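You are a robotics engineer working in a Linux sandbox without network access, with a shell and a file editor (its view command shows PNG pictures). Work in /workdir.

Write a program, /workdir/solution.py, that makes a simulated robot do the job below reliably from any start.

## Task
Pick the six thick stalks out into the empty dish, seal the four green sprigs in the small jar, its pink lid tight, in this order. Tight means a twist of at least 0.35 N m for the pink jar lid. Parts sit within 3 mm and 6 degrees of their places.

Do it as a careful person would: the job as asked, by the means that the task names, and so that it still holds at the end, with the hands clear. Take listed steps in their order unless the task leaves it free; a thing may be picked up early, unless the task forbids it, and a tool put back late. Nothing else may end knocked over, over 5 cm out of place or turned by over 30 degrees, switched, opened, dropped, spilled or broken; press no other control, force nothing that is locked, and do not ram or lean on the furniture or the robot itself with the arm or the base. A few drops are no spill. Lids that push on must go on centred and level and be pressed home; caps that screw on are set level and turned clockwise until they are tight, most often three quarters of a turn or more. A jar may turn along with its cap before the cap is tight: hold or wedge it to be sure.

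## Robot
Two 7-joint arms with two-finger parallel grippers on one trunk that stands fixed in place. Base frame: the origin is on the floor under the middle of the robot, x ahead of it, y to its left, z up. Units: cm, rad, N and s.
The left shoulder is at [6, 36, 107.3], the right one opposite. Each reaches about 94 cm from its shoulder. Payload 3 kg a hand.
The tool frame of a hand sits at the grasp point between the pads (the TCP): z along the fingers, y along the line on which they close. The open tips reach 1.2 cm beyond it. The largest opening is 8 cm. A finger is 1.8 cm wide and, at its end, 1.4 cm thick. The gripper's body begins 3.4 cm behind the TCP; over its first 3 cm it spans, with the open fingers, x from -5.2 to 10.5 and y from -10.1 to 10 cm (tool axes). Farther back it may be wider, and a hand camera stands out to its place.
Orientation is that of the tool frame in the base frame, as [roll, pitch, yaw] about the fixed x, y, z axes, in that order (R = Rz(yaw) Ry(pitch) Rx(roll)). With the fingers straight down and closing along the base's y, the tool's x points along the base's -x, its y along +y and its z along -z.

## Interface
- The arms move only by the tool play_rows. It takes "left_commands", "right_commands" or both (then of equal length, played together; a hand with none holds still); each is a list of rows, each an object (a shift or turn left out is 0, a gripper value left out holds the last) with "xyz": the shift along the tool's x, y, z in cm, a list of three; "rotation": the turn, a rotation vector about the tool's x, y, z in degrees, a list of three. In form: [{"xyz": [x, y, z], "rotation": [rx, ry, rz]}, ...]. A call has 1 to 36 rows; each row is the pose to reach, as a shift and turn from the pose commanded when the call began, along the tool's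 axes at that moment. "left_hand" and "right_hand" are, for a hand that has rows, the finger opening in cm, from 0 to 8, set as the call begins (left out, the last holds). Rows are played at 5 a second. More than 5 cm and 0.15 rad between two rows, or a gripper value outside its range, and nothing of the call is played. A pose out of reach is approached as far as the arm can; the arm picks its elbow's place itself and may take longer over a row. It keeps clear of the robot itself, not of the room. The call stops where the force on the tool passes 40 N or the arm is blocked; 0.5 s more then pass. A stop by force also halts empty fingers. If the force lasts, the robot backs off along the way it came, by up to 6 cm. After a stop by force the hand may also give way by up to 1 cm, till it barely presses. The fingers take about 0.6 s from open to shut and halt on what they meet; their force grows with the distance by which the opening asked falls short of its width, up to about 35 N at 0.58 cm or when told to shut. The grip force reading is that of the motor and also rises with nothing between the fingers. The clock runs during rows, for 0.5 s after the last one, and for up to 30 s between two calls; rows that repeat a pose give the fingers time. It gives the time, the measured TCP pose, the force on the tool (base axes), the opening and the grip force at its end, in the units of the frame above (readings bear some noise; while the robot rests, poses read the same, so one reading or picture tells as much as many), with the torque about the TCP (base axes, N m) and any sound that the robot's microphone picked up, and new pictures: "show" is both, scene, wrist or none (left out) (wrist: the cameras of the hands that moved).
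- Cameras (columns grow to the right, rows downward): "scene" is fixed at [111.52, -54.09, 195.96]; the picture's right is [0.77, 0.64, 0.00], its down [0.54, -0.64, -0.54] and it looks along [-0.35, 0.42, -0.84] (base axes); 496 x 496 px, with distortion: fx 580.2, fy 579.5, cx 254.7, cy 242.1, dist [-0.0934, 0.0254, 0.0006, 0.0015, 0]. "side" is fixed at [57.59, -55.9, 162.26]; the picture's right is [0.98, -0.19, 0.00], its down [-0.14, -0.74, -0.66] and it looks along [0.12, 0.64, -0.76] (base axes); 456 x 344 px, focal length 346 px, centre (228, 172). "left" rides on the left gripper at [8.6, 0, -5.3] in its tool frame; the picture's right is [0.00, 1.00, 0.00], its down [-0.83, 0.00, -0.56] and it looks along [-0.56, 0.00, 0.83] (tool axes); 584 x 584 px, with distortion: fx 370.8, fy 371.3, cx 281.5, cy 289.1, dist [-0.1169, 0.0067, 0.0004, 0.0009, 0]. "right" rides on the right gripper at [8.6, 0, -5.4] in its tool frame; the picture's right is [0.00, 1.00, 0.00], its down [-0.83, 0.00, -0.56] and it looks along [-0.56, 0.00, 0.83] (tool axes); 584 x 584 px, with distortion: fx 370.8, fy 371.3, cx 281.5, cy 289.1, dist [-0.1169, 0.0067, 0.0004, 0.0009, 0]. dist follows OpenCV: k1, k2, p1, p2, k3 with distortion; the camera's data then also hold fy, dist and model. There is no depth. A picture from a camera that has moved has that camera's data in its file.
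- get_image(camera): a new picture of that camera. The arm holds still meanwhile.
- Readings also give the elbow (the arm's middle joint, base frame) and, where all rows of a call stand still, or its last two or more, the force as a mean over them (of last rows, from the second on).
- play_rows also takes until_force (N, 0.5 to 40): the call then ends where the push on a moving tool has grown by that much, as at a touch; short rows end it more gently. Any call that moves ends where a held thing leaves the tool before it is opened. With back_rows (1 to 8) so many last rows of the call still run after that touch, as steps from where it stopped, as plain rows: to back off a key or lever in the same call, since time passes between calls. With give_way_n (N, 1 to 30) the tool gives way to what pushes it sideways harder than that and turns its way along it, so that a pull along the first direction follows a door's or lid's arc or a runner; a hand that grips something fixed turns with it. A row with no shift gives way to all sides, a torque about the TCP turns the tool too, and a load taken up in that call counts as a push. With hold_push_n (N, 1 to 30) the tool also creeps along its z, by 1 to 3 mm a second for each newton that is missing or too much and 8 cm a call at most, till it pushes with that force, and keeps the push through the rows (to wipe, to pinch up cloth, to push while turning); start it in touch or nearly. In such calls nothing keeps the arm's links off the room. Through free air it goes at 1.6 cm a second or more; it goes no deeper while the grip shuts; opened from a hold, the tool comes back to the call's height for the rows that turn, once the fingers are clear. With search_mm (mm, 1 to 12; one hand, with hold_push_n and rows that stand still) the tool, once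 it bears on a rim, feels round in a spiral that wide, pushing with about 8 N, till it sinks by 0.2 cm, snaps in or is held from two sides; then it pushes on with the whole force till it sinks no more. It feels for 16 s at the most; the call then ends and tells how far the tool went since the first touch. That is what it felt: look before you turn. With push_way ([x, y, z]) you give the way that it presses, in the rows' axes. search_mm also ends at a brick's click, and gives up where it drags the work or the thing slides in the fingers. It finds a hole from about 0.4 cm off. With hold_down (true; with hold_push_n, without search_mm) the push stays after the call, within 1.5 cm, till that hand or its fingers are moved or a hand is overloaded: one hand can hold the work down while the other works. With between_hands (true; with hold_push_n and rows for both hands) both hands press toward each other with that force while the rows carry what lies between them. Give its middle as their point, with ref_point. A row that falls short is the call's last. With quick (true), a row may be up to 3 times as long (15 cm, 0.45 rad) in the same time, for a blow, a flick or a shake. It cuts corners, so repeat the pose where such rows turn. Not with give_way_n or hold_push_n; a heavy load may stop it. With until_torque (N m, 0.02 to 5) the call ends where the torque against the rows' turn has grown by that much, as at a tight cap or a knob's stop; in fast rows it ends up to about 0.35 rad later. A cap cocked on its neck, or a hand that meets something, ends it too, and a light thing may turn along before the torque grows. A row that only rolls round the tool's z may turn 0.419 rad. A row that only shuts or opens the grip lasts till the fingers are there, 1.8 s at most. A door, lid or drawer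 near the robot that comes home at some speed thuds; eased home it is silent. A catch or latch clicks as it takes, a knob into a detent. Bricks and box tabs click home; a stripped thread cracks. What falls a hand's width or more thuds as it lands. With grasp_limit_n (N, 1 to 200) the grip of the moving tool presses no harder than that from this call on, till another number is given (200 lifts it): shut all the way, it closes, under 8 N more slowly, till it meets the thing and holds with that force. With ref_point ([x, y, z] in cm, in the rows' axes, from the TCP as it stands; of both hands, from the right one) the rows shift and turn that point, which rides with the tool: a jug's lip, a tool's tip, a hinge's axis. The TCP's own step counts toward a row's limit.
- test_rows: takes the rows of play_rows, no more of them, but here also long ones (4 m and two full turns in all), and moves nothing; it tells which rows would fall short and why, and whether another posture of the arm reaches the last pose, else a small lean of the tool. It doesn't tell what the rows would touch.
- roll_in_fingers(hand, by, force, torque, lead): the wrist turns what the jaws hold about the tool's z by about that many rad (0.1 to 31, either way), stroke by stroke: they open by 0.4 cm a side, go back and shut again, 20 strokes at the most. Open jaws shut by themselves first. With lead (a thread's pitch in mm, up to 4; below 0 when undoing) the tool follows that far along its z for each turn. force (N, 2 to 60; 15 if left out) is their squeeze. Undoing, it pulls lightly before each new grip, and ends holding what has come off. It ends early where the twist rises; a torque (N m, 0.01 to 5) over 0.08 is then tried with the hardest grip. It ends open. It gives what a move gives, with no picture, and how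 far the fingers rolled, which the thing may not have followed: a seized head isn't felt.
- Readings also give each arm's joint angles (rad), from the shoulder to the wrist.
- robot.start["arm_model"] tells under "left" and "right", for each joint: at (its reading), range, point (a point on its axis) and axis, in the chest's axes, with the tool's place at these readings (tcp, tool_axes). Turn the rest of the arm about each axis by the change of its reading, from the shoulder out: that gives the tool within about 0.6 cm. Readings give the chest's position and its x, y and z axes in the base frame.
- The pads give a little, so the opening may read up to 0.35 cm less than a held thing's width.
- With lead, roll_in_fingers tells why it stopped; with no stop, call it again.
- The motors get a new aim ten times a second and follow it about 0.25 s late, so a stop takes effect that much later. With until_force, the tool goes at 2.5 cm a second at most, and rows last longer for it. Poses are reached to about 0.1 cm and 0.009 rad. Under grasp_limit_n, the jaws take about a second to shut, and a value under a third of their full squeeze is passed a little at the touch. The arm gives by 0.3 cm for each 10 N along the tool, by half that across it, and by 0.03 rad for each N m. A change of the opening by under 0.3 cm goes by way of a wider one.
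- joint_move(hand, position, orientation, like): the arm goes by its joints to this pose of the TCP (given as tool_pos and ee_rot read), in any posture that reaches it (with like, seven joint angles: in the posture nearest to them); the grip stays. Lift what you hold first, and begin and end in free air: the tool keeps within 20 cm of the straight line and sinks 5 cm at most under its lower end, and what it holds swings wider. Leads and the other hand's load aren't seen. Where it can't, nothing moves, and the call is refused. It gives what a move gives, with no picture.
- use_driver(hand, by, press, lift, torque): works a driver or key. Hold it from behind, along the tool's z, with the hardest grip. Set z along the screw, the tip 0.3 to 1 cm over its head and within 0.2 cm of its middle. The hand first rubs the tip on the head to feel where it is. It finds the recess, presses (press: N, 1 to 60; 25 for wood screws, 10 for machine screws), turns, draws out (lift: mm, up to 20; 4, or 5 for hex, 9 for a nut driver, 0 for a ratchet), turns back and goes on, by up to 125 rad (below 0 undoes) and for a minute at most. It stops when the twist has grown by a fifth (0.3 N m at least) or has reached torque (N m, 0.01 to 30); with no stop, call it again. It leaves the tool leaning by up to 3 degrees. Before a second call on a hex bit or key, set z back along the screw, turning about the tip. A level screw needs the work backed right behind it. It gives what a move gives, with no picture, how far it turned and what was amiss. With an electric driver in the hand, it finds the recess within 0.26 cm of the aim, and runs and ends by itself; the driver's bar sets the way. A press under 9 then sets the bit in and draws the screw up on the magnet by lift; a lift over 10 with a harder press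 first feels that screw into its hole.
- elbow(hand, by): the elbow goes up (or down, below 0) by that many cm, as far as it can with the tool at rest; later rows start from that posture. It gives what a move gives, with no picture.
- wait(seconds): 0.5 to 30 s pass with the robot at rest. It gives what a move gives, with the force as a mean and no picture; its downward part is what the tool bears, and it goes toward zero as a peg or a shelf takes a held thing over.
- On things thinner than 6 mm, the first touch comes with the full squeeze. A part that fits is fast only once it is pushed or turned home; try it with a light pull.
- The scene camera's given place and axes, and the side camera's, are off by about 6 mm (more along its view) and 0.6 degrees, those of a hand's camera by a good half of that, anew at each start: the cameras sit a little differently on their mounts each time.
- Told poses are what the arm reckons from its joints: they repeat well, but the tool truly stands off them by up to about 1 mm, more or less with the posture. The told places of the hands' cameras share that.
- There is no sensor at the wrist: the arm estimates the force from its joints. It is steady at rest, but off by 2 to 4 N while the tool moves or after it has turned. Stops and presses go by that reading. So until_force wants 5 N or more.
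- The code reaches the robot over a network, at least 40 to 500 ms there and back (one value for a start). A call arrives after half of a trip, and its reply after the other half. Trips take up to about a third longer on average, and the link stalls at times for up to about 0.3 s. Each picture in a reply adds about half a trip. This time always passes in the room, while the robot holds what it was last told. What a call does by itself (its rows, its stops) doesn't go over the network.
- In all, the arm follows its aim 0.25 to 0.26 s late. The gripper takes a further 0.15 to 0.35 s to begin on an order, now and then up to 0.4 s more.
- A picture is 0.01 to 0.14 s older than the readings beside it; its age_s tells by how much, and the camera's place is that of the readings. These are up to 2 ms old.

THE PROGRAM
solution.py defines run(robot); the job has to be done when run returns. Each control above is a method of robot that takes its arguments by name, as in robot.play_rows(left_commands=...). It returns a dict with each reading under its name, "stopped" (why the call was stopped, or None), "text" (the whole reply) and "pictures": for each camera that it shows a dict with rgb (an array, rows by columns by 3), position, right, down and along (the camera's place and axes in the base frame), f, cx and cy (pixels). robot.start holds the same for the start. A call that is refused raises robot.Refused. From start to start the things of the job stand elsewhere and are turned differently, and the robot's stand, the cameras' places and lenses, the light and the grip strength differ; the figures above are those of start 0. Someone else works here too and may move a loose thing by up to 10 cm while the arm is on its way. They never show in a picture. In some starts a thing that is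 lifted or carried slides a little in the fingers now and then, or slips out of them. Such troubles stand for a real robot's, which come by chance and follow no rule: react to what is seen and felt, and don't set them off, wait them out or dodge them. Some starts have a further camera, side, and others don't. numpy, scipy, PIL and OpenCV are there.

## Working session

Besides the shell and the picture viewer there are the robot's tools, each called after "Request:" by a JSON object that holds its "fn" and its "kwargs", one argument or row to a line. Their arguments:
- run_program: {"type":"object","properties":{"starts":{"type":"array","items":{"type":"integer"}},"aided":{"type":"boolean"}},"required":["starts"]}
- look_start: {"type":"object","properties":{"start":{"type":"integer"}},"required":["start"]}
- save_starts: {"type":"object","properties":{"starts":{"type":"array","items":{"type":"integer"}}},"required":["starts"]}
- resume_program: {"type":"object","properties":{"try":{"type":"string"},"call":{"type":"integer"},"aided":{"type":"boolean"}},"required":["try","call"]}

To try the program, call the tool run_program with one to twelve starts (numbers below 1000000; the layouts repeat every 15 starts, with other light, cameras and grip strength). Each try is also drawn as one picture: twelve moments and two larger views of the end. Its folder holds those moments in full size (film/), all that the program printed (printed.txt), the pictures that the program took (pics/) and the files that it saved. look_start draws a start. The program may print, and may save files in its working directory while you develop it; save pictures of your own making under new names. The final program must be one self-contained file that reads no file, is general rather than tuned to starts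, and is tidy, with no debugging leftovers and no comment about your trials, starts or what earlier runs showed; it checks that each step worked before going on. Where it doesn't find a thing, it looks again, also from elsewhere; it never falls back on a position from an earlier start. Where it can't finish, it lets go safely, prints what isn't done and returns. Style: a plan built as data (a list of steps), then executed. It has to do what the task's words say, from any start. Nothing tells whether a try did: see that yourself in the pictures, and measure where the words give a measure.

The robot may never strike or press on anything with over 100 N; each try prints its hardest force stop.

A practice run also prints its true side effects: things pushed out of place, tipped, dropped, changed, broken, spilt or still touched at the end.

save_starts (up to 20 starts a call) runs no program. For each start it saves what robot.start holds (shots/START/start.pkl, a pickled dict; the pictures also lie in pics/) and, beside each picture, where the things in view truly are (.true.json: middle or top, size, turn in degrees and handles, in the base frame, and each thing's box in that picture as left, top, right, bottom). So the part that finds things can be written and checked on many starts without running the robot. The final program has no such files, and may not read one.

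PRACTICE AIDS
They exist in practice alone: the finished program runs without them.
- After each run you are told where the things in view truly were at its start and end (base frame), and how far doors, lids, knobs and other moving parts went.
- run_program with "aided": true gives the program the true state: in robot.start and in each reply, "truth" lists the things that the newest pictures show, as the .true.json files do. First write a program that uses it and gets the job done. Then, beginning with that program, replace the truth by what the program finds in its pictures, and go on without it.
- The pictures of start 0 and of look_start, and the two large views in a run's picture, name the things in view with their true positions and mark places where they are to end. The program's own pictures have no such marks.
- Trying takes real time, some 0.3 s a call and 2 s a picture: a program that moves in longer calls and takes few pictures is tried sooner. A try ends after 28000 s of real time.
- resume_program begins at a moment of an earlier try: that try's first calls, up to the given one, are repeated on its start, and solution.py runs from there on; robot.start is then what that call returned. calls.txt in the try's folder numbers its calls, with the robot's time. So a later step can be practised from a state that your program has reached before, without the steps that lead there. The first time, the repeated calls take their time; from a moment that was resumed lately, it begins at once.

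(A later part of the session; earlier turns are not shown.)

```bash
cd /workdir; cat src/a_head.py src/b_view.py src/c_arm.py
```

```text
"""Pick six stalks into the empty dish, then seal four sprigs in the small jar.

Lengths are in cm, angles in rad and places in the base frame unless said otherwise.
"""
import itertools
from dataclasses import dataclass, field, replace

import cv2
import numpy as np
from scipy import ndimage
from scipy.optimize import least_squares, minimize
from scipy.spatial.transform import Rotation

DEG = np.pi / 180
UP = np.array([0.0, 0.0, 1.0])
FINGERS_DOWN = np.diag([-1.0, 1.0, -1.0])

TRAY_SIZE, DISH_SIZE = (22.6, 32.0, 4.5), (17.0, 22.6, 3.0)
PAN_CORNER, PAN_FLANGE, PAN_WALL, PAN_FLOOR = 3.5, 1.45, 2.6, 0.3
JAR_RADIUS, JAR_HEIGHT, JAR_MOUTH = 2.9, 8.8, 2.58
BIG_JAR_RADIUS, BIG_JAR_HEIGHT, BIG_JAR_MOUTH = 3.8, 10.5, 3.4
LID_RADIUS, LID_HEIGHT, LID_GRIP, LID_LEAD = 3.0, 1.6, 1.45, 0.4
LID_RESTING, LID_SEATED = 7.92, 7.5
STALK_LENGTH, STALK_WIDTH = 7.0, 0.55
SPRIG_LENGTH, SPRIG_WIDTH = 3.1, 1.9
TRAVEL_HEIGHT = 14.0

# Edges of a finger as its camera sees them, in tool axes, with y counted from the pad.
FINGER_EDGES = [[(0.98, 0.25, 0.92), (0.98, 1.37, 0.92), (0.98, 1.37, -0.44), (0.97, 2.21, -1.6)],
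                [(0.98, 0.86, 0.82), (0.98, 0.86, -0.47), (0.97, 1.36, -1.6)],
                [(0.98, 0.86, -0.47), (-0.98, 0.86, -0.47), (-0.97, 1.36, -1.6)]]
# Outlines of the gripper's body across the tool's z: (least x, greatest x, half of y, z).
BODY_SECTIONS = [(-2.0, 2.0, 10.1, -3.4), (-2.5, 2.5, 10.1, -4.6), (-5.2, 10.5, 2.1, -4.6), (-3.1, 3.1, 10.3, -6.5),
                 (-5.2, 10.5, 2.1, -8.2), (-3.1, 3.1, 10.3, -10.0), (-5.0, 5.0, 5.0, -11.0)]


class Failed(Exception):
    """A step could not be done."""


# ---------------------------------------------------------------- geometry

def turn(vector):
    return Rotation.from_rotvec(vector).as_matrix()


def heading(angle):
    return np.stack([np.cos(angle), np.sin(angle)], -1)


def bearing(vector):
    return np.arctan2(vector[..., 1], vector[..., 0])


def wrap(angle, period=2 * np.pi):
    return (angle + period / 2) % period - period / 2


def norm(vector):
    return np.linalg.norm(vector, axis=-1)


def at_height(xy, z):
    xy = np.asarray(xy, float)[..., :2]
    return np.concatenate([xy, np.broadcast_to(z, xy.shape[:-1])[..., None]], -1)


def attitude(yaw, lean=(0.0, 0.0)):
    """Tool axes: fingers down, turned by yaw, then tipped so that they point toward lean."""
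    return turn([lean[1], -lean[0], 0.0]) @ turn(UP * yaw) @ FINGERS_DOWN


def yaw_and_lean(axes):
    yaw = np.arctan2(-axes[..., 1, 0] - axes[..., 0, 1], axes[..., 1, 1] - axes[..., 0, 0])
    return yaw, axes[..., :2, 2] / np.sinc(np.arccos(np.clip(-axes[..., 2:, 2], -1, 1)) / np.pi)


def climb(score, start, step):
    """The nearest maximum of score, and its value."""
    start = np.asarray(start, float)
    corners = start + np.vstack([np.zeros(len(start)), np.eye(len(start)) * step])
    best = minimize(lambda x: -score(x), start, method="Nelder-Mead",
                    options={"initial_simplex": corners, "xatol": 0.003, "fatol": 1.0})
    return best.x, -best.fun


# ---------------------------------------------------------------- pictures

def blur(image, sigma):
    return cv2.GaussianBlur(np.float32(image), (0, 0), sigma)


def pixel_values(image, pixels):
    return ndimage.map_coordinates(image, [pixels[..., 1], pixels[..., 0]], order=1, mode="nearest")


def ramp(value, low, high):
    return np.clip((value - low) / (high - low), 0, 1)


@dataclass(eq=False)
class Camera:
    """What all views of one hand camera share: the correction of its mount, and its colour cast."""
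    mount: np.ndarray = field(default_factory=lambda: np.zeros(6))
    cast: np.ndarray = field(default_factory=lambda: np.zeros(2, np.float32))


class View:
    """A picture from a hand camera."""

    def __init__(self, picture, camera, tool_pose, opening):
        self.rgb = np.ascontiguousarray(picture["rgb"], np.uint8)
        self.camera, self.mount, self.tool_pose, self.opening = camera, camera.mount, tool_pose, opening
        self.told_place = np.array(picture["position"], float)
        self.told_axes = np.array([picture[name] for name in ("right", "down", "along")], float).T
        self.lens = np.array([[picture["f"], 0, picture["cx"]],
                              [0, picture.get("fy", picture["f"]), picture["cy"]], [0, 0, 1]])
        self.distortion = np.array(picture.get("dist", np.zeros(5)), float)
        self.clear = self.past_gripper()
        self.light = np.log(blur(self.rgb.mean(2), 0.8) + 10)

    def pose(self):
        return self.told_place + self.told_axes @ self.mount[:3], self.told_axes @ turn(self.mount[3:])

    @property
    def eye(self):
        return self.pose()[0]

    def project(self, points):
        place, axes = self.pose()
        local = (np.asarray(points, np.float32) - np.float32(place)) @ np.float32(axes)
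        depth = np.maximum(local[..., 2], 1e-3)
        x, y = np.clip(local[..., 0] / depth, -2, 2), np.clip(local[..., 1] / depth, -2, 2)
        k1, k2, p1, p2, k3 = self.distortion.tolist()
        r2 = np.minimum(x * x + y * y, 2.5)
        gain = 1 + r2 * (k1 + r2 * (k2 + r2 * k3))
        x, y = x * gain + 2 * p1 * x * y + p2 * (r2 + 2 * x * x), y * gain + 2 * p2 * x * y + p1 * (r2 + 2 * y * y)
        return np.stack([x, y], -1) * np.float32(self.lens.diagonal()[:2]) + np.float32(self.lens[:2, 2])

    def own_rays(self, pixels):
        flat = cv2.undistortPointsIter(np.float64(pixels).reshape(-1, 1, 2), self.lens, self.distortion,
                                       None, None, (cv2.TERM_CRITERIA_COUNT, 20, 0))
        rays = at_height(flat.reshape(-1, 2), 1.0)
        return rays / norm(rays)[:, None]

    def on_level(self, pixels, z):
        place, axes = self.pose()
        rays = self.own_rays(pixels) @ axes.T
        return place + rays * ((z - place[2]) / np.minimum(rays[:, 2:], -1e-3))

    def past_gripper(self):
        """The mask of the pixels that the gripper does not cover."""
        place, axes = self.tool_pose
        mask = np.ones(self.rgb.shape[:2], np.uint8)
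        profile = [(0, 1.2), (1.4, 1.2), (0, -0.7), (2.7, -2.4), (2.7, -3.4), (0, -3.4)]
        for side in (-1, 1):
            corners = np.array([(x, side * (self.opening / 2 + y), z) for x in (-1.05, 1.05) for y, z in profile])
            cv2.fillConvexPoly(mask, cv2.convexHull(np.int32(self.project(place + corners @ axes.T))), 0)
        edge = self.project(place + np.array([(2.4, y, -3.4) for y in (-4, 0, 4)]) @ axes.T)
        mask[int(edge[:, 1].min()):] = 0
        return cv2.erode(mask, np.ones((15, 15), np.uint8))

    def chroma(self):
        """Red and blue over green, as logarithms, less the camera's cast."""
        level = np.log(blur(self.rgb, 0.9) + 8)
        return level[..., [0, 2]] - level[..., [1]] - self.camera.cast

    def tint(self, name):
        """How well each pixel has the named colour, from 0 to 1."""
        red, blue = np.moveaxis(self.chroma(), -1, 0)
        hue = np.arctan2(red, -blue) / DEG
        if name == "tan":
            return ramp(-blue, 0.08, 0.2) * ramp(hue, 0, 8) * ramp(hue, 52, 40)
        if name == "green":
            return ramp(-blue, 0.25, 0.45) * ramp(hue, -31, -25) * ramp(hue, 2, -4)
        if name == "pink":
            return ramp(np.minimum(red, 1.5 * blue) * (1 + 4 * ramp(self.light, 5.0, 5.45)), 0.12, 0.26)
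        return ramp(np.hypot(red, blue), 0.24, 0.14)

    def sample(self, points, image=None):
        """The image's values at a 2-D array of points, and whether each point is in sight."""
        pixels = self.project(points)
        values = cv2.remap(self.rgb if image is None else image, pixels, None, cv2.INTER_LINEAR,
                           borderMode=cv2.BORDER_REPLICATE)
        return values, cv2.remap(self.clear, pixels, None, cv2.INTER_NEAREST) > 0


class Grid:
    """A level patch of square cells; rows run along its first axis, columns along its second."""

    def __init__(self, centre, half, cell, yaw=0.0):
        self.centre, self.cell = np.array(centre[:2], float), cell
        self.axes = np.array([heading(yaw), heading(yaw + np.pi / 2)])
        self.middle = np.round(np.broadcast_to(half, 2) / cell).astype(int)
        self.shape = tuple(2 * self.middle + 1)
        self.xy = self.centre + (np.moveaxis(np.indices(self.shape), 0, -1) - self.middle) * cell @ self.axes

    def index(self, xy):
        return (np.asarray(xy)[..., :2] - self.centre) @ self.axes.T / self.cell + self.middle

    def cells(self, xy):
        index = np.clip(np.round(self.index(xy)).astype(int), 0, np.array(self.shape) - 1)
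        return index[..., 0], index[..., 1]


def fuse(layers, prior=0.0):
    """The weighted mean of (values, weight) layers, and their total weight."""
    total = weights = 0
    for values, weight in layers:
        total, weights = total + values * weight, weights + np.float32(weight)
    return total / (weights + prior + 1e-6), weights


def crossing(view_a, rays_a, view_b, rays_b):
    """Where pairs of rays come closest, and by what angle they miss each other."""
    (eye_a, axes_a), (eye_b, axes_b) = view_a.pose(), view_b.pose()
    a, b, base = rays_a @ axes_a.T, rays_b @ axes_b.T, eye_b - eye_a
    normal = np.cross(a, b)
    size = np.maximum(norm(normal), 1e-6)
    far_a, far_b = ((np.cross(base, ray) * normal).sum(1) / size ** 2 for ray in (b, a))
    return eye_a + a * far_a[:, None], normal @ base / size / np.hypot(far_a, far_b)


def sight_fingers(views):
    """Shift one camera's mount till the fingers' edges, the same in all its views, fall into place."""
    view = views[0]
    place, axes = view.tool_pose
    outline = np.concatenate([np.linspace(a, b, 10) for line in FINGER_EDGES for a, b in zip(line, line[1:])])
    outline[:, 1] += view.opening / 2
    outline = place + np.concatenate([outline, outline * (1, -1, 1)]) @ axes.T
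    edges = np.minimum(np.median([np.hypot(*np.gradient(v.light)) for v in views], 0), 0.15)
    view.mount[:] = 0

    def fit(shift, image):
        pixels = view.project(outline - (shift @ view.told_axes.T)[..., None, :])
        return pixel_values(image, pixels).mean(-1)

    shifts = np.array(list(itertools.product(np.arange(-1.2, 1.3, 0.12), repeat=3)))
    shift = shifts[fit(shifts, blur(edges, 2)).argmax()]
    edges = blur(edges, 0.8)
    view.mount[:3] = climb(lambda s: fit(s, edges), shift, 0.06)[0]
    return view, outline, view.project(outline)


def calibrate(views):
    """Correct the cameras' mounts by the fingers and by points matched between views. Returns those points."""
    mounts = list({id(view.mount): view.mount for view in views}.values())
    fingers = [sight_fingers([view for view in views if view.mount is mount]) for mount in mounts]
    for view in views:
        view.clear = view.past_gripper()
    sift, matcher = cv2.SIFT_create(1500, contrastThreshold=0.02), cv2.BFMatcher()
    found = [(view, *sift.detectAndCompute(cv2.cvtColor(view.rgb, cv2.COLOR_RGB2GRAY), view.clear))
             for view in views]
    found = [(view, view.own_rays([k.pt for k in keys]), marks) for view, keys, marks in found if len(keys) > 9]
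    pairs = []
    for (view_a, rays_a, marks_a), (view_b, rays_b, marks_b) in itertools.combinations(found, 2):
        if not 3 < norm(view_a.eye - view_b.eye) < 45:
            continue
        best = [m for m, second in matcher.knnMatch(marks_a, marks_b, 2) if m.distance < 0.75 * second.distance]
        a, b = rays_a[[m.queryIdx for m in best]], rays_b[[m.trainIdx for m in best]]
        points, miss = crossing(view_a, a, view_b, b)
        good = (abs(miss) < 0.04) & (points[:, 2] > -10) & (points[:, 2] < min(view_a.eye[2], view_b.eye[2]) - 10)
        if good.sum() > 5:
            pairs.append((view_a, a[good], view_b, b[good]))
    if not pairs:
        return np.zeros((0, 3))
    spread = np.tile([0.25] * 3 + [0.005] * 3, len(mounts))

    def misses(change):
        for mount, values in zip(mounts, (change * spread).reshape(-1, 6)):
            mount[:] = values
        return np.concatenate([crossing(*pair)[1] for pair in pairs] + [
            (view.project(outline) - pixels).ravel() / view.lens[0, 0] for view, outline, pixels in fingers])

    change = np.concatenate(mounts) / spread
    for scale in (0.02, 0.008, 0.003, 0.002, 0.002):
        miss = misses(change)
        weight = 1 / (1 + (miss / scale) ** 2) / 0.004
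        slopes = np.array([(misses(change + 0.01 * step) - miss) / 0.01 * weight for step in np.eye(len(change))])
        change -= np.linalg.solve(slopes @ slopes.T + np.eye(len(change)), slopes @ (miss * weight) + change)
    good = abs(misses(change)) < 0.003
    points = np.concatenate([crossing(*pair)[0] for pair in pairs])
    return points[good[:len(points)]]


# ---------------------------------------------------------------- arms

class Arm:
    """One arm with its gripper and camera. It keeps track of the pose last commanded."""

    YAW_SPAN = 142 * DEG

    def __init__(self, robot, side):
        self.robot, self.side, self.camera = robot, side, Camera()
        self.reply, self.holding = robot.start, False
        model = robot.start["arm_model"][side]
        joints, fingers = np.array(model["point"]), np.array(model["tool_axes"])[2]
        self.shoulder = robot.start["chest position"] + joints[0] @ np.array(robot.start["chest axes"])
        self.outward = np.sign(self.shoulder[1])
        self.length = norm(joints[3] - joints[1]) + norm(joints[4] - joints[3])
        hand = model["tcp"] - joints[4]
        self.hand_length = hand @ fingers
        self.wrist_offset = norm(hand - self.hand_length * fingers)
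        self.middle_yaw = np.mean(model["range"][6]) * -(fingers @ model["axis"][6])
        self.place, self.axes = self.measured()
        self.eye = (robot.start["pictures"][side]["position"] - self.place) @ self.axes

    def read(self, name):
        return self.reply[f"{self.side}_{name}"]

    def measured(self):
        return np.array(self.read("tool_pos")), Rotation.from_euler("xyz", self.read("ee_rot")).as_matrix()

    @property
    def width(self):
        return self.read("grip_width")

    @property
    def yaw(self):
        return yaw_and_lean(self.axes)[0]

    def azimuth(self, place):
        return bearing(np.asarray(place)[..., :2] - self.shoulder[:2])

    def slack(self, place, axes):
        """How much farther the arm could stretch in this pose."""
        fingers = axes[..., 2]
        back = place - self.hand_length * fingers - self.shoulder
        along = (back * fingers).sum(-1)
        across = norm(back - along[..., None] * fingers)
        return self.length - np.hypot(along, across - self.wrist_offset)

    def twist(self, place, yaw):
        """How far the last joint is from the middle of its range."""
        return wrap(yaw - self.azimuth(place) - self.middle_yaw)

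    def yaw_for(self, place, twist):
        return self.azimuth(place) + self.middle_yaw + np.clip(twist, -self.YAW_SPAN, self.YAW_SPAN)

    def strain(self, place, axes):
        """A cost for poses near the limits of the arm; infinite beyond them."""
        slack, twist = self.slack(place, axes), abs(self.twist(place, yaw_and_lean(axes)[0])) / self.YAW_SPAN
        crossed = ramp(-self.outward * self.azimuth(place), 42 * DEG, 55 * DEG)
        return np.where((slack > 0.3) & (twist < 1), 0.6 * ramp(slack, 2, 0.3) + 0.3 * twist ** 4 + 3 * crossed, np.inf)

    def follow(self, waypoints, step=4.0, swing=0.14, opening=None, **options):
        """Move through (place, axes) waypoints. Returns whether a touch, if one was asked for, ended the move."""
        path, place, axes = [], self.place, self.axes
        for goal, goal_axes in waypoints:
            spin = Rotation.from_matrix(axes.T @ goal_axes).as_rotvec()
            count = int(np.ceil(max(norm(goal - place) / step, norm(spin) / swing, 1e-6)))
            path += [(place + (goal - place) * t, axes @ turn(spin * t)) for t in np.arange(1, count + 1) / count]
            place, axes = path[-1]
        for first in range(0, len(path), 36):
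            part = path[first:first + 36]
            rows = [{"xyz": (self.axes.T @ (p - self.place)).tolist(),
                     "rotation": Rotation.from_matrix(self.axes.T @ a).as_rotvec(degrees=True).tolist()}
                    for p, a in part]
            order = {f"{self.side}_commands": rows}
            if opening is not None and first == 0:
                order[f"{self.side}_hand"] = float(min(opening, 8))
            self.reply = self.robot.play_rows(**order, **options)
            self.settle(*part[-1])
            stopped = self.reply["stopped"]
            note_reply(self) #DBG
            if self.holding and (self.width < 0.25 or "left the" in (stopped or "")):
                self.holding = False
                raise Failed("the load slipped out of the fingers")
            if stopped and "until_force" not in options:
                raise Failed(stopped)
            if stopped:
                return True
            if norm(self.place - part[-1][0]) > 0.9:
                raise Failed("the arm fell short")
        return False

    def settle(self, goal, goal_axes):
        """Work out the commanded pose after a call, which may have ended part of the way along."""
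        place, axes = self.measured()
        if self.reply["stopped"]:
            way = goal - self.place
            self.place = self.place + way * ((place - self.place) @ way) / max(way @ way, 1e-9)
        else:
            self.place, self.axes = goal, goal_axes
        if norm(place - self.place) > 0.45:
            self.place = place
        if Rotation.from_matrix(self.axes.T @ axes).magnitude() > 0.04:
            self.axes = axes

    def move(self, place, axes=None, **options):
        return self.follow([(place, self.axes if axes is None else axes)], **options)

    def travel(self, place, axes, height, **options):
        """Rise to height, cross over turning the wrist the way its range allows, and come down."""
        start, end = (at_height(p, max(p[2], height)) for p in (self.place, place))
        (yaw0, lean0), (yaw1, lean1) = yaw_and_lean(self.axes), yaw_and_lean(axes)
        yaw1 = yaw0 + self.twist(end, yaw1) - self.twist(start, yaw0) + self.azimuth(end) - self.azimuth(start)
        legs = int(np.ceil(abs(yaw1 - yaw0) / 1.1 + 1e-6))
        route = [(start + (end - start) * t, attitude(yaw0 + (yaw1 - yaw0) * t, lean0 + (lean1 - lean0) * t))
                 for t in np.linspace(0, 1, legs + 1)]
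        self.follow(route + [(place, axes)], **options)
        self.place, self.axes = self.measured()

    def untangle(self, height):
        """If the elbow or the forearm has wandered round, rise and go back to the plain posture."""
        joints = self.read("joint angles")
        if max(abs(joints[0] + self.azimuth(self.place)), abs(joints[2]), abs(joints[4]) - 0.6) < 1.2:
            return
        place = at_height(self.shoulder[:2] + 62 * heading(self.azimuth(self.place)), height)
        axes = attitude(self.yaw_for(place, np.clip(self.twist(self.place, self.yaw), -1.5, 1.5)))
        self.move(at_height(self.place, max(self.place[2], height - 9)))
        self.reply = self.robot.joint_move(
            hand=self.side, position=place.tolist(), orientation=Rotation.from_matrix(axes).as_euler("xyz").tolist(),
            like=[-float(self.azimuth(place)), 0.4, 0.0, 1.7, 0.0, 1.0, float(np.clip(joints[6], -1.5, 1.5))])
        self.place, self.axes = self.measured()
        say("UNTANGLE", joints, self.read("joint angles"), self.reply["stopped"]) #DBG

    def lower(self, place):
        """Come down to a place in free air, giving up at the first touch."""
        if self.move(place, step=0.45, until_force=9):
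            raise Failed("something is in the way")

    def feel_down(self, place, span):
        """Feel for a surface within span of the place's height. Returns how far above it that is, or None."""
        self.lower(place + UP * span)
        if not self.move(place - UP * 0.5, step=0.1, until_force=6):
            return None
        return self.measured()[0][2] - place[2]

    def grip(self, force):
        self.follow([(self.place, self.axes)] * 8, opening=0, grasp_limit_n=force)
        self.holding = self.width > 0.25
        return self.width

    def release(self, opening):
        self.holding = False
        self.follow([(self.place, self.axes)] * 4, opening=opening)

    def picture(self):
        reply = self.robot.get_image(camera=self.side)
        note_picture(self, reply) #DBG
        return View(reply["pictures"][self.side], self.camera, self.measured(), self.width)

    def viewpoint(self, target, distance, yaw, oblique):
        """The pose in which the camera sees the target past the fingers, looking toward yaw and off the vertical."""
        aim = 23 * DEG
        yaw = self.yaw_for(target, self.twist(target, yaw))
        for lean in np.arange(0, 40, 3) * DEG:
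            axes = attitude(yaw, heading(yaw) * (oblique - aim) + heading(self.azimuth(target)) * lean)
            place = target - axes @ (self.eye + distance * np.array([-np.sin(aim), 0, np.cos(aim)]))
            if self.slack(place, axes) > 1.5:
                break
        return place - at_height(heading(self.azimuth(place)), 0) * max(1.5 - self.slack(place, axes), 0), axes
```

```bash
cd /workdir; cat src/g_job.py
```

```text
# ---------------------------------------------------------------- the job

# Views of the bench: (beyond the tray's middle, to its left, distance, turn of the hand, slant), angles in degrees.
SURVEY = ([(-8, left, 30, 0, 12) for left in (-30, -10, 10, 30)] + [(22, left, 32, 0, 28) for left in (30, 16, 2, -14)]
          + [(0, left, 20, 80, 15) for left in (-7, 7)] + [(13, left, 33, 165, -6) for left in (30, 10, -10, -30)]
          + [(0, left, 20, 165, 8) for left in (-7, 7)])
WIDER_SURVEY = [(beyond, left, 32, spin, 8) for left in (-44, 48) for beyond, spin in ((-6, 0), (8, 150))]


class Job:
    """The robot's arms, what they have seen of the bench, and the steps of the job."""

    def __init__(self, robot):
        self.robot = robot
        self.arms = [Arm(robot, side) for side in ("left", "right")]
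        self.out = list(self.arms)
        self.bench, self.homes, self.surveys = None, {}, 0
        self.laid, self.misses = [], []

    # ---- getting about

    @property
    def ceiling(self):
        return self.bench.table + TRAVEL_HEIGHT

    def nearest(self, xy):
        return min(self.arms, key=lambda arm: norm(xy[:2] - arm.shoulder[:2]))

    def use(self, *arms):
        """Park whichever arm is not wanted over the bench."""
        for arm in self.out:
            if arm not in arms:
                azimuth = arm.azimuth(self.bench.tray.centre) + arm.outward * 50 * DEG
                place = at_height(arm.shoulder[:2] + 35 * heading(azimuth), self.bench.table + 42)
                arm.travel(place, attitude(azimuth), self.ceiling + 12)
        self.out = list(arms)

    def go(self, arm, place, axes, **options):
        self.use(arm)
        arm.untangle(self.ceiling + 10)
        arm.travel(at_height(place, max(place[2], self.ceiling)), axes, self.ceiling, **options)

    def look(self, arm, target, distance, yaw, oblique, **options):
        self.go(arm, *arm.viewpoint(target, distance, yaw, oblique * DEG), **options)
        return arm.picture()

    def look_round(self, arm, target, distance, count=3):
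        twists = np.linspace(-1, 1, count) * (count - 1) / count * np.pi
        return [self.look(arm, target, distance, arm.yaw_for(target, twist), 14)
                for twist in (twists if arm.twist(arm.place, arm.yaw) < 0 else -twists)]

    # ---- finding things

    def find_tray(self):
        """Look the bench over from high up, which also gives the table's height."""
        views = [View(self.robot.start["pictures"][arm.side], arm.camera, arm.measured(), arm.width) for arm in self.arms]
        for stations in ([(42, 20), (61, -23)], [(50, 60), (70, 0)], [(65, 35), (45, -10)]):
            for arm in self.arms:
                for reach, azimuth in stations + [(35, 20)]:
                    way = heading(arm.outward * azimuth * DEG)
                    place = arm.shoulder + at_height(reach * way, 13)
                    arm.travel(place, attitude(bearing(way), -10 * DEG * way), place[2], opening=8)
                    views += [arm.picture()] if reach > 35 else []
            table = table_height(calibrate(views))
            tray = table and find_pan(views, TRAY_SIZE, table, Grid((55, 0), (55, 95), 0.3))
            if tray:
                away = bearing(tray.centre)
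                self.bench = Bench(replace(tray, yaw=away + wrap(tray.yaw - away, np.pi)))
                return
        raise Failed("the tray is not in sight")

    def survey(self):
        """Look at the whole bench from near and find everything anew. Each repeat looks wider and from elsewhere."""
        bench, again = self.bench, self.surveys
        self.surveys += 1
        stations = [(bench.tray.centre + np.dot((beyond, left), bench.tray.axes) + min(again, 3) * heading(2.4 * again),
                     *rest) for beyond, left, *rest in SURVEY + WIDER_SURVEY * (again > 0)]
        views = []
        for arm in sorted(self.arms, key=lambda arm: arm not in self.out):
            for xy, distance, spin, oblique in stations:
                if self.nearest(xy) is arm:
                    yaw = arm.azimuth(xy) - arm.outward * spin * DEG + 0.4 * np.sin(2.4 * again)
                    views.append(self.look(arm, at_height(xy, bench.table), distance, yaw, oblique, opening=8))
        if not again:
            self.tune_cameras(views)
        area = bench.tray.centre + 2 * bench.tray.axes[0], (21, 54), bench.tray.yaw
        coarse, medium, fine = (Grid(area[0], area[1], cell, area[2]) for cell in (0.3, 0.12, 0.08))
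        tray = find_pan(views, TRAY_SIZE, bench.table, coarse)
        dish = tray and find_pan(views, DISH_SIZE, bench.table, coarse, tray)
        jar, score = find_mouth(views, medium, bench.table + JAR_HEIGHT, JAR_MOUTH)
        say("survey", again, "table", bench.table, "tray", tray and (tray.centre, tray.score), "dish", dish and (dish.centre, dish.score), "jar", jar, score) #DBG
        if not dish or score < 0.3:
            raise Failed("the tray, the dish or the jar is not in sight")
        bench.tray = replace(tray, yaw=bench.tray.yaw + wrap(tray.yaw - bench.tray.yaw, np.pi))
        bench.dish, bench.jar = dish, jar
        bench.lid = find_lid(views, bench.pans, medium, LID_HEIGHT)
        bench.pieces = [stalk for stalk in find_stalks(views, bench.pans, fine) if dish.outside(stalk.centre) > -2]
        bench.pieces += find_sprigs(views, bench.pans, medium, jar)
        say(" ".join(describe(p) for p in bench.pieces)) #DBG
        bench.clutter = self.map_clutter(views)
        self.homes.setdefault("jar", jar)

    def tune_cameras(self, views):
        """Refine the cameras' mounts and the table's height, and take the bare table as grey."""
        tray = self.bench.tray
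        tray.table = table_height(calibrate(views)) or tray.table
        around = Grid(tray.centre, (16, 30), 0.5, tray.yaw).xy
        around = at_height(around[tray.outside(around) > 3], tray.table)[None]
        for arm in self.arms:
            samples = [view.sample(around, view.chroma()) for view in views if view.camera is arm.camera]
            if any(ok.any() for _, ok in samples):
                arm.camera.cast = arm.camera.cast + np.median(np.concatenate([chroma[ok] for chroma, ok in samples]), 0)

    def map_clutter(self, views):
        """The tops of the things that are no part of the job. The open glass jar shows by its mouth alone."""
        bench = self.bench
        tray = bench.tray
        grid = Grid(tray.centre + 10 * tray.axes[0], (26, 56), 0.4, tray.yaw)
        known = [(grid.xy - tray.centre) @ tray.axes[0] < -TRAY_SIZE[0] / 2]
        known += [pan.outside(grid.xy) < 1.5 for pan in bench.pans]
        known += [norm(grid.xy - centre) < 4 for centre in (bench.jar, bench.lid) if centre is not None]
        known += [piece.distance(grid.xy) < piece.width / 2 + 1 for piece in bench.pieces if piece.score > 0.5]
        tops = find_clutter(views, bench.table, grid, ~np.any(known, 0))
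        behind = Grid(tray.centre + 25 * tray.axes[0], (9, 40), 0.12, tray.yaw)
        glass, score = find_mouth(views, behind, bench.table + BIG_JAR_HEIGHT, BIG_JAR_MOUTH)
        say("big jar", glass, score) #DBG
        if score > 0.3:
            tops[norm(grid.xy - glass) < BIG_JAR_RADIUS + 0.6] = bench.table + BIG_JAR_HEIGHT + 0.5
        return grid, tops

    def locate_dish(self, arm):
        """Find the dish again. Returns how far it is from where it was."""
        bench, dish = self.bench, self.bench.dish
        target = at_height(dish.centre, dish.top)
        found, score = fit_pan([self.look(arm, target, 25, arm.yaw, 12)], dish)
        say("dish", found.centre, score) #DBG
        if score < 0.45:
            found = find_pan(self.look_round(arm, target, 36), DISH_SIZE, bench.table, Grid(target, 30, 0.3), bench.tray)
        if not found:
            raise Failed("the dish is not in sight")
        bench.dish = found
        return norm(found.centre - dish.centre)

    def locate_jar(self, arm, count=1):
        """Find the open jar again. Returns how far it is from where it was."""
        bench, was, top = self.bench, self.bench.jar, self.bench.table + JAR_HEIGHT
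        for _ in range(3):
            mouth = at_height(bench.jar, top)
            views = self.look_round(arm, mouth, 15, count) if count > 1 else [
                self.look(arm, mouth, 15, arm.yaw, 20)]
            found, score = find_mouth(views, Grid(mouth, 5, 0.04), top, JAR_MOUTH)
            say("jar", found, score, error("sample jar", found)) #DBG
            if score > 0.09 and norm(found - bench.jar) < 0.7:
                bench.jar = found
                return norm(found - was)
            bench.jar = find_mouth(self.look_round(arm, mouth, 26, 4), Grid(mouth, 16, 0.1), top, JAR_MOUTH)[0]
        bench.jar = was
        raise Failed("the jar is not in sight")

    def sight_piece(self, piece, views):
        """The piece as these views show it, near where it is thought to lie."""
        bench, grid = self.bench, Grid(piece.centre, 7, 0.06, piece.yaw)
        if piece.kind == "stalk":
            found = [stalk for stalk in find_stalks(views, bench.pans, grid)
                     if stalk.score > 0.5 or abs(wrap(stalk.yaw - piece.yaw, np.pi)) < 0.3]
        else:
            found = find_sprigs(views, bench.pans, grid, bench.jar)
        found = [other for other in found if piece.distance(other.centre) < 1.0 and other.score > 0.3 * piece.score]
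        note_sighting(piece, views) #DBG
        if not found:
            raise Failed(f"no {piece.kind} lies there")
        say("  sight", describe(found[0])) #DBG
        return found[0]

    def inspect(self, piece):
        """Look at a piece from close by, and at the vessels that stand near it."""
        bench, arm = self.bench, self.nearest(piece.centre)
        if norm(piece.centre - bench.jar) < 16:
            self.locate_jar(arm)
        views = self.look_round(arm, at_height(piece.centre, piece.floor), 19, 2 if piece.score > 0.7 else 3)
        for name in ("tray", "dish"):
            pan = getattr(bench, name)
            if abs(pan.outside(piece.centre)) < 6:
                pan, score = fit_pan(views, pan, 0.15)
                say("  ", name, pan.centre, pan.yaw / DEG, score) #DBG
                if score < 0.35:
                    raise Failed(f"the {name} has moved")
                setattr(bench, name, pan)
        return self.sight_piece(piece, views), views

    # ---- making room

    def slide(self, name, shift):
        """Slide the tray or the dish along one of its axes, with the open fingers against the inside of its rim."""
        pan, way = getattr(self.bench, name), shift / norm(shift)
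        start = at_height(pan.centre + way * (abs(pan.axes @ way) @ pan.size[:2] / 2 - PAN_FLANGE - 2.15), pan.top + 0.55)
        end = start + at_height(way + shift, 0)
        axes, pitch, _ = tilted(bearing(way) / DEG + np.array([0, 180]), range(-24, 25, 6), [0])
        ends = end - 1.2 * (axes[..., 2] + UP)
        pose = best_pose(self.arms, ends, axes, 5, abs(pitch) / 10 + Obstacles(self.bench, end, pan).cost(ends, axes, 5))
        say("slide", name, shift, pose.cost) #DBG
        if pose.cost == np.inf:
            raise Failed(f"the {name} cannot be slid")
        self.go(pose.arm, pose.place + start - end, pose.axes, opening=pose.opening)
        pose.arm.lower(pose.place + start - end)
        pose.arm.follow([(pose.place, pose.axes), (pose.place - at_height(0.6 * way, 0), pose.axes)], step=0.3)
        setattr(self.bench, name, replace(pan, centre=pan.centre + shift))
        for piece in self.bench.pieces + self.laid:
            if pan.outside(piece.centre) < -2:
                piece.centre = piece.centre + shift

    def slides_away(self, name, piece):
        """The shifts, none among them, that take a pan away from a piece beside it without meeting anything."""
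        pan, shifts = getattr(self.bench, name), [np.zeros(2)]
        if -2 < pan.outside(piece.centre) < 5:
            way = max(np.vstack([pan.axes, -pan.axes]), key=lambda way: pan.outside(piece.centre - way))
            rim, normals = pan.outline()
            for length in (1.2, 2.2, 3.2):
                if self.bench.tops(rim[normals @ way > 0.3] + (length + 0.3) * way, pan).max() > pan.table + 2.6:
                    break
                shifts.append(length * way)
        return shifts

    def make_room(self, piece, cost, handicap):
        """Slide a pan or set the jar aside if that gives a better grasp. Returns whether it did."""
        bench, options = self.bench, [(cost, np.zeros(2), np.zeros(2), False)]
        for tray, dish, jar in itertools.product(self.slides_away("tray", piece), self.slides_away("dish", piece),
                                                 {False, norm(piece.centre - bench.jar) < 14}):
            bother = 1.5 * jar + sum(0.5 * shift.any() + 0.1 * norm(shift) for shift in (tray, dish))
            if 0 < bother < min(option[0] for option in options):
                changed = replace(bench, tray=replace(bench.tray, centre=bench.tray.centre + tray),
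                                  dish=replace(bench.dish, centre=bench.dish.centre + dish), jar=None if jar else bench.jar)
                options.append((bother + plan_grasp(changed, piece, self.arms, handicap).cost, tray, dish, jar))
        best, tray, dish, jar = min(options, key=lambda option: option[0])
        if jar:
            self.move_jar(self.spot_for_jar(piece.centre))
        for name, shift in (("tray", tray), ("dish", dish)):
            if shift.any():
                self.homes.setdefault(name, getattr(bench, name).centre)
                self.slide(name, shift)
        return best < cost

    def slide_back(self):
        for name in self.homes.keys() & {"tray", "dish"}:
            for axis in getattr(self.bench, name).axes:
                length = (self.homes[name] - getattr(self.bench, name).centre) @ axis
                if abs(length) > 0.8:
                    self.slide(name, axis * np.clip(length, -3.5, 3.5))
            del self.homes[name]

    def spot_for_jar(self, avoid):
        """A free place beside the tray, near the jar but well away from avoid and from the other pieces."""
        bench, arm = self.bench, self.nearest(self.bench.jar)
        grid = Grid(bench.tray.centre, (20, 54), 0.5, bench.tray.yaw)
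        room = ndimage.distance_transform_edt(bench.tops(grid.xy, bench.jar) == 0) * grid.cell
        beyond = (grid.xy - grid.centre) @ grid.axes[0]
        merit = (np.minimum(room, 10) + np.minimum(norm(grid.xy - avoid), 14) - 0.15 * norm(grid.xy - bench.jar)
                 - 0.5 * np.maximum(-beyond - 2, 0))
        merit[(room < 4.5) | (beyond < -7) | (arm.slack(at_height(grid.xy, bench.table), FINGERS_DOWN) < 2)] = -np.inf
        if merit.max() == -np.inf:
            raise Failed("there is no free place for the jar")
        return grid.xy.reshape(-1, 2)[merit.argmax()]

    def move_jar(self, spot):
        """Carry the open jar, upright, to the spot."""
        bench, arm = self.bench, self.nearest(self.bench.jar)
        height = bench.table + JAR_HEIGHT - 2.4
        self.locate_jar(arm)
        pose = plan_upright(bench, at_height(bench.jar, height), 8, [arm], bench.jar)
        say("move jar", bench.jar, spot, pose.cost) #DBG
        self.take_round(pose, 2 * JAR_RADIUS, 20)
        self.stand(plan_upright(bench, at_height(spot, height), 8, [arm], bench.jar), height)
        bench.jar = spot

    def take_round(self, pose, diameter, force):
        if pose.cost == np.inf:
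            raise Failed("there is no room for the hand")
        self.go(pose.arm, pose.place, pose.axes, opening=pose.opening)
        pose.arm.lower(pose.place)
        if abs(pose.arm.grip(force) - diameter) > 0.5:
            raise Failed("the fingers did not close on it")

    def stand(self, pose, height):
        """Stand the held jar on the table, carrying it just high enough; height is that of the tool once it stands."""
        arm, bench = pose.arm, self.bench
        way = np.linspace(arm.place[:2], pose.place[:2], 40)[:, None] + 4 * heading(np.arange(12) * np.pi / 6)
        clearance = max(bench.tops(way, bench.jar).max() - bench.table, 2) + 1.5
        arm.travel(at_height(pose.place, height + clearance), pose.axes, height + clearance, step=2)
        level = arm.feel_down(at_height(pose.place, height), 1.0)
        say("stand", level) #DBG
        arm.release(8)
        arm.move(at_height(arm.place, self.ceiling), step=2)

    # ---- stalks and sprigs

    def pick(self, piece, goal):
        """Take a piece, by choice with the arm that reaches the goal. Returns the grasp."""
        def handicap(arm):
            return 0.8 * ramp(norm(goal - arm.shoulder[:2]), 78, 92)

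        piece, views = self.inspect(piece)
        grasp = plan_grasp(self.bench, piece, self.arms, handicap)
        say("  plan", grasp.dbg) #DBG
        if grasp.cost > 2 and self.make_room(piece, grasp.cost, handicap):
            piece, views = self.inspect(piece)
            grasp = plan_grasp(self.bench, piece, self.arms, handicap)
            say("  plan", grasp.dbg) #DBG
        if grasp.cost == np.inf:
            raise Failed(f"there is no room for the hand at a {piece.kind}")
        arm = grasp.arm
        self.go(arm, grasp.place, grasp.axes, opening=grasp.opening)
        arm.lower(grasp.place + UP * (4 + piece.width))
        seen = self.sight_piece(piece, views + [arm.picture()] * 6)
        across = heading(piece.yaw + np.pi / 2)
        shift = across * ((seen.centre - piece.centre) @ across) if piece.kind == "stalk" else seen.centre - piece.centre
        level = arm.feel_down(grasp.place + at_height(np.clip(shift, -0.3, 0.3), 0), piece.width + 0.6)
        say("  touch", level) #DBG
        arm.move(at_height(arm.place, grasp.place[2] + (level or 0) + 0.07))
        width = arm.grip(10)
        say("  width", width) #DBG
        if not (-0.15 < width - piece.width < 0.2 or piece.kind == "sprig" and 1.5 < width < 3.4 or 6 < width < 7.6):
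            raise Failed(f"the fingers did not close on a {piece.kind} alone")
        arm.move(arm.place + UP * 5, step=1)
        arm.picture() #DBG
        return grasp

    def lay(self, grasp, pan, crowding):
        """Put the held piece down in a pan. Returns the points along it, or None if the arm does not reach."""
        pose = plan_laying(self.bench, pan, grasp, crowding)
        say("  lay", pose.place, np.round(pose.axes[2, :2] / DEG), pose.cost) #DBG
        if pose.cost == np.inf:
            return None
        self.go(pose.arm, pose.place, pose.axes)
        pose.arm.lower(pose.place)
        pose.arm.release(pose.opening)
        return pose.place + grasp.load @ pose.axes.T

    def hand_over(self, piece, grasp):
        """Put the held piece down on a bare part of the tray that both arms reach."""
        bench, arm = self.bench, grasp.arm
        grid = Grid(bench.tray.centre, 17, 0.2)
        views = self.look_round(arm, at_height(grid.centre, bench.table), 27, 2)
        leaves = blur(fuse((view.sample(points, view.tint("tan") + view.tint("green"))[0], weight)
                           for view, points, weight in sightings(views, bench.pans, grid, 0.4))[0], 5)

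        def crowding(load):
            slack = np.min([each.slack(load[:, 3], FINGERS_DOWN) for each in self.arms], 0)
            return 4 * leaves[grid.cells(load)].mean(1) + 0.3 * np.maximum(2 - slack, 0) + ramp(
                bench.tray.outside(load[:, 3]), -7, -5)

        load = self.lay(grasp, bench.tray, crowding)
        if load is None:
            raise Failed("the tray is out of reach")
        bench.pieces.append(replace(piece, centre=load[3, :2], yaw=bearing(load[6] - load[0]), score=1.0,
                                    floor=bench.table + PAN_FLOOR))

    def into_dish(self, piece, grasp):
        """Lay a held stalk in the dish, apart from the others. Returns whether the arm reaches that far."""
        def crowding(load):
            return sum(2 * ramp(stalk.distance(load).min(1), 2.0, 0.6) for stalk in self.laid)

        self.locate_dish(grasp.arm)
        load = self.lay(grasp, self.bench.dish, crowding)
        if load is None:
            return False
        if self.locate_dish(grasp.arm) > 1.5:
            raise Failed("the dish has moved")
        self.laid.append(replace(piece, centre=load[3, :2], yaw=bearing(load[6] - load[0])))
        return True

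    def into_jar(self, piece, grasp):
        """Let a held sprig go in the jar's mouth. Returns whether the arm reaches that far."""
        bench, arm = self.bench, grasp.arm
        axes, pitch, roll = tilted(range(0, 360, 15), range(-24, 25, 6), [0])
        lowest = (gripper_points(arm.width + 1) @ axes[:, 2].T).min(0)
        places = at_height(bench.jar - (axes @ grasp.load[3])[:, :2], bench.table + JAR_HEIGHT + 0.35 - lowest)
        swing = abs(arm.twist(places, yaw_and_lean(axes)[0]) - arm.twist(arm.place, arm.yaw))
        pose = best_pose([arm], places, axes, arm.width + 1, abs(pitch) / 10 + 0.1 * swing)
        if pose.cost > 4:
            return False
        offset = pose.place - at_height(bench.jar, 0)
        self.go(arm, pose.place, pose.axes)
        self.locate_jar(arm)
        self.go(arm, at_height(bench.jar, 0) + offset, pose.axes)
        arm.lower(at_height(bench.jar, 0) + offset)
        arm.release(pose.opening)
        if self.locate_jar(arm) > 0.7:
            raise Failed("the jar has moved")
        return True

    def gather(self, kind, count, vessel):
        """Bring so many pieces of a kind into the vessel."""
        bench, done, fresh = self.bench, 0, True
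        deliver = self.into_dish if vessel == "dish" else self.into_jar

        def promise(piece):
            return piece.score * 0.6 ** sum(piece.distance(xy) < 0.6 for xy in self.misses)

        for _ in range(3 * count + 6):
            piece = max((p for p in bench.pieces if p.kind == kind), key=promise, default=None)
            try:
                self.slide_back()
                if done == count:
                    return
                if piece is None or promise(piece) < 0.3 and not fresh:
                    self.survey()
                    fresh = True
                    continue
                say("PIECE", done, describe(piece)) #DBG
                bench.pieces.remove(piece)
                grasp = self.pick(piece, bench.dish.centre if vessel == "dish" else bench.jar)
                if deliver(piece, grasp):
                    done += 1
                else:
                    self.hand_over(piece, grasp)
            except Failed as why:
                say("SETBACK", why) #DBG
                self.misses += [piece.centre] if piece else []
                self.let_go()
                fresh = False
        raise Failed(f"only {done} of the {count} {kind}s are in the {vessel}")

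    def let_go(self):
        for arm in self.out:
            arm.release(arm.width + 0.8)
            arm.move(at_height(arm.place, max(arm.place[2], self.ceiling)), step=2)

    # ---- the lid

    def cap_jar(self):
        """Set the lid on the jar and run it down its thread."""
        bench, arm = self.bench, self.nearest(self.bench.jar)
        views = self.look_round(arm, at_height(bench.lid, bench.table), 21, 2)
        bench.lid = find_lid(views, bench.pans, Grid(bench.lid, 14, 0.15), LID_HEIGHT)
        say(error("pink jar lid", bench.lid)) #DBG
        self.locate_jar(arm)
        place = at_height(bench.lid, bench.table + LID_GRIP)
        if plan_upright(bench, place, 7, [arm], bench.lid).cost > 1.5:
            self.move_jar(self.spot_for_jar(bench.lid))
        self.locate_jar(arm, 3)
        self.take_round(plan_upright(bench, place, 7, [arm], bench.lid), 2 * LID_RADIUS, 200)
        bench.lid = None
        arm.picture() #DBG
        place = at_height(bench.jar, bench.table + LID_RESTING + LID_GRIP)
        self.go(arm, place, attitude(arm.yaw_for(place, np.pi)))
        arm.picture() #DBG
        level = arm.feel_down(place, 1.6)
        say("lid on", level, arm.read("ft_force")) #DBG
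        if level is None or level > 0.4:
            raise Failed("the lid did not go onto the neck")
        self.screw(arm, 280 * DEG, hold_push_n=6)
        self.regrip(arm)
        self.screw(arm, 90 * DEG, hold_push_n=6)
        arm.picture() #DBG

    def screw(self, arm, angle, **options):
        arm.follow([(arm.place - UP * LID_LEAD * part / (2 * np.pi), turn(-UP * part) @ arm.axes)
                    for part in np.linspace(0, angle, int(angle) + 2)[1:]], **options)
        say("screwed", arm.measured()[0], arm.read("ft_force"), arm.read("moment"), arm.width) #DBG

    def regrip(self, arm):
        arm.release(7.4)
        place = arm.measured()[0]
        arm.place = place
        arm.travel(place, attitude(arm.yaw_for(place, np.pi)), place[2])
        arm.grip(200)

    def tighten(self, twist):
        """Lift the jar by its lid, hold it with the other hand and turn the lid up to this twist in N m."""
        bench, arm = self.bench, self.nearest(self.bench.jar)
        helper, = (other for other in self.arms if other is not arm)
        for share in np.linspace(0, 1, 11):
            meeting = at_height(bench.tray.centre + share * (bench.dish.centre - bench.tray.centre) - 3 * bench.tray.axes[0],
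                                bench.table + 19)
            way = heading(helper.azimuth(meeting))
            sideways = attitude(bearing(way), way * np.pi / 2)
            if helper.slack(meeting, sideways) > 8:
                break
        top = meeting + 5 * UP
        arm.travel(top, attitude(arm.yaw_for(top, 100 * DEG)), top[2], step=2.5)
        waiting = meeting - at_height(9 * way, 0)
        self.out = list(self.arms)
        helper.follow([(waiting - at_height(8 * way, -6), sideways), (waiting, sideways)], opening=8)
        helper.place, helper.axes = helper.measured()
        helper.move(meeting, sideways, step=1)
        say("helper", helper.measured()[0] - meeting, helper.read("joint angles")) #DBG
        if abs(helper.grip(200) - 2 * JAR_RADIUS) > 0.5:
            raise Failed("the jar did not come along with its lid")
        rest = helper.read("moment")[2]
        for _ in range(45):
            self.screw(arm, 5 * DEG)
            felt = abs(arm.reply[f"{helper.side}_moment"][2] - rest)
            say("twist", felt, arm.reply[f"{helper.side}_ft_force"]) #DBG
            if felt > twist:
                break
        helper.release(8)
        helper.follow([(waiting, sideways), (waiting - at_height(8 * way, -6), sideways)], step=2)
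        self.use(arm)
        height = bench.table + LID_SEATED + LID_GRIP
        self.stand(plan_upright(bench, at_height(self.homes["jar"], height), 8, [arm], bench.jar), height)
        bench.jar = self.homes["jar"]
        views = self.look_round(arm, at_height(bench.jar, height), 16, 2)
        if find_lid(views, bench.pans, Grid(bench.jar, 6, 0.15), LID_SEATED + LID_HEIGHT) is None:
            raise Failed("the closed jar is not in sight")


PLAN = [
    ("find the tray", Job.find_tray, {}),
    ("find the things on the bench", Job.survey, {}),
    ("pick the six stalks into the dish", Job.gather, {"kind": "stalk", "count": 6, "vessel": "dish"}),
    ("put the four sprigs into the jar", Job.gather, {"kind": "sprig", "count": 4, "vessel": "jar"}),
    ("screw the lid onto the jar", Job.cap_jar, {}),
    ("tighten the lid", Job.tighten, {"twist": 0.7}),
    ("take the hands away", Job.use, {}),
]


def run(robot):
    job = Job(robot)
    for number, (_, step, arguments) in enumerate(PLAN):
        try:
            step(job, **arguments)
        except (Failed, robot.Refused) as why:
            print(f"Stopped: {why}. Not done: {'; '.join(name for name, _, _ in PLAN[number:])}.")
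            job.let_go()
            return
    print("Done.")
```

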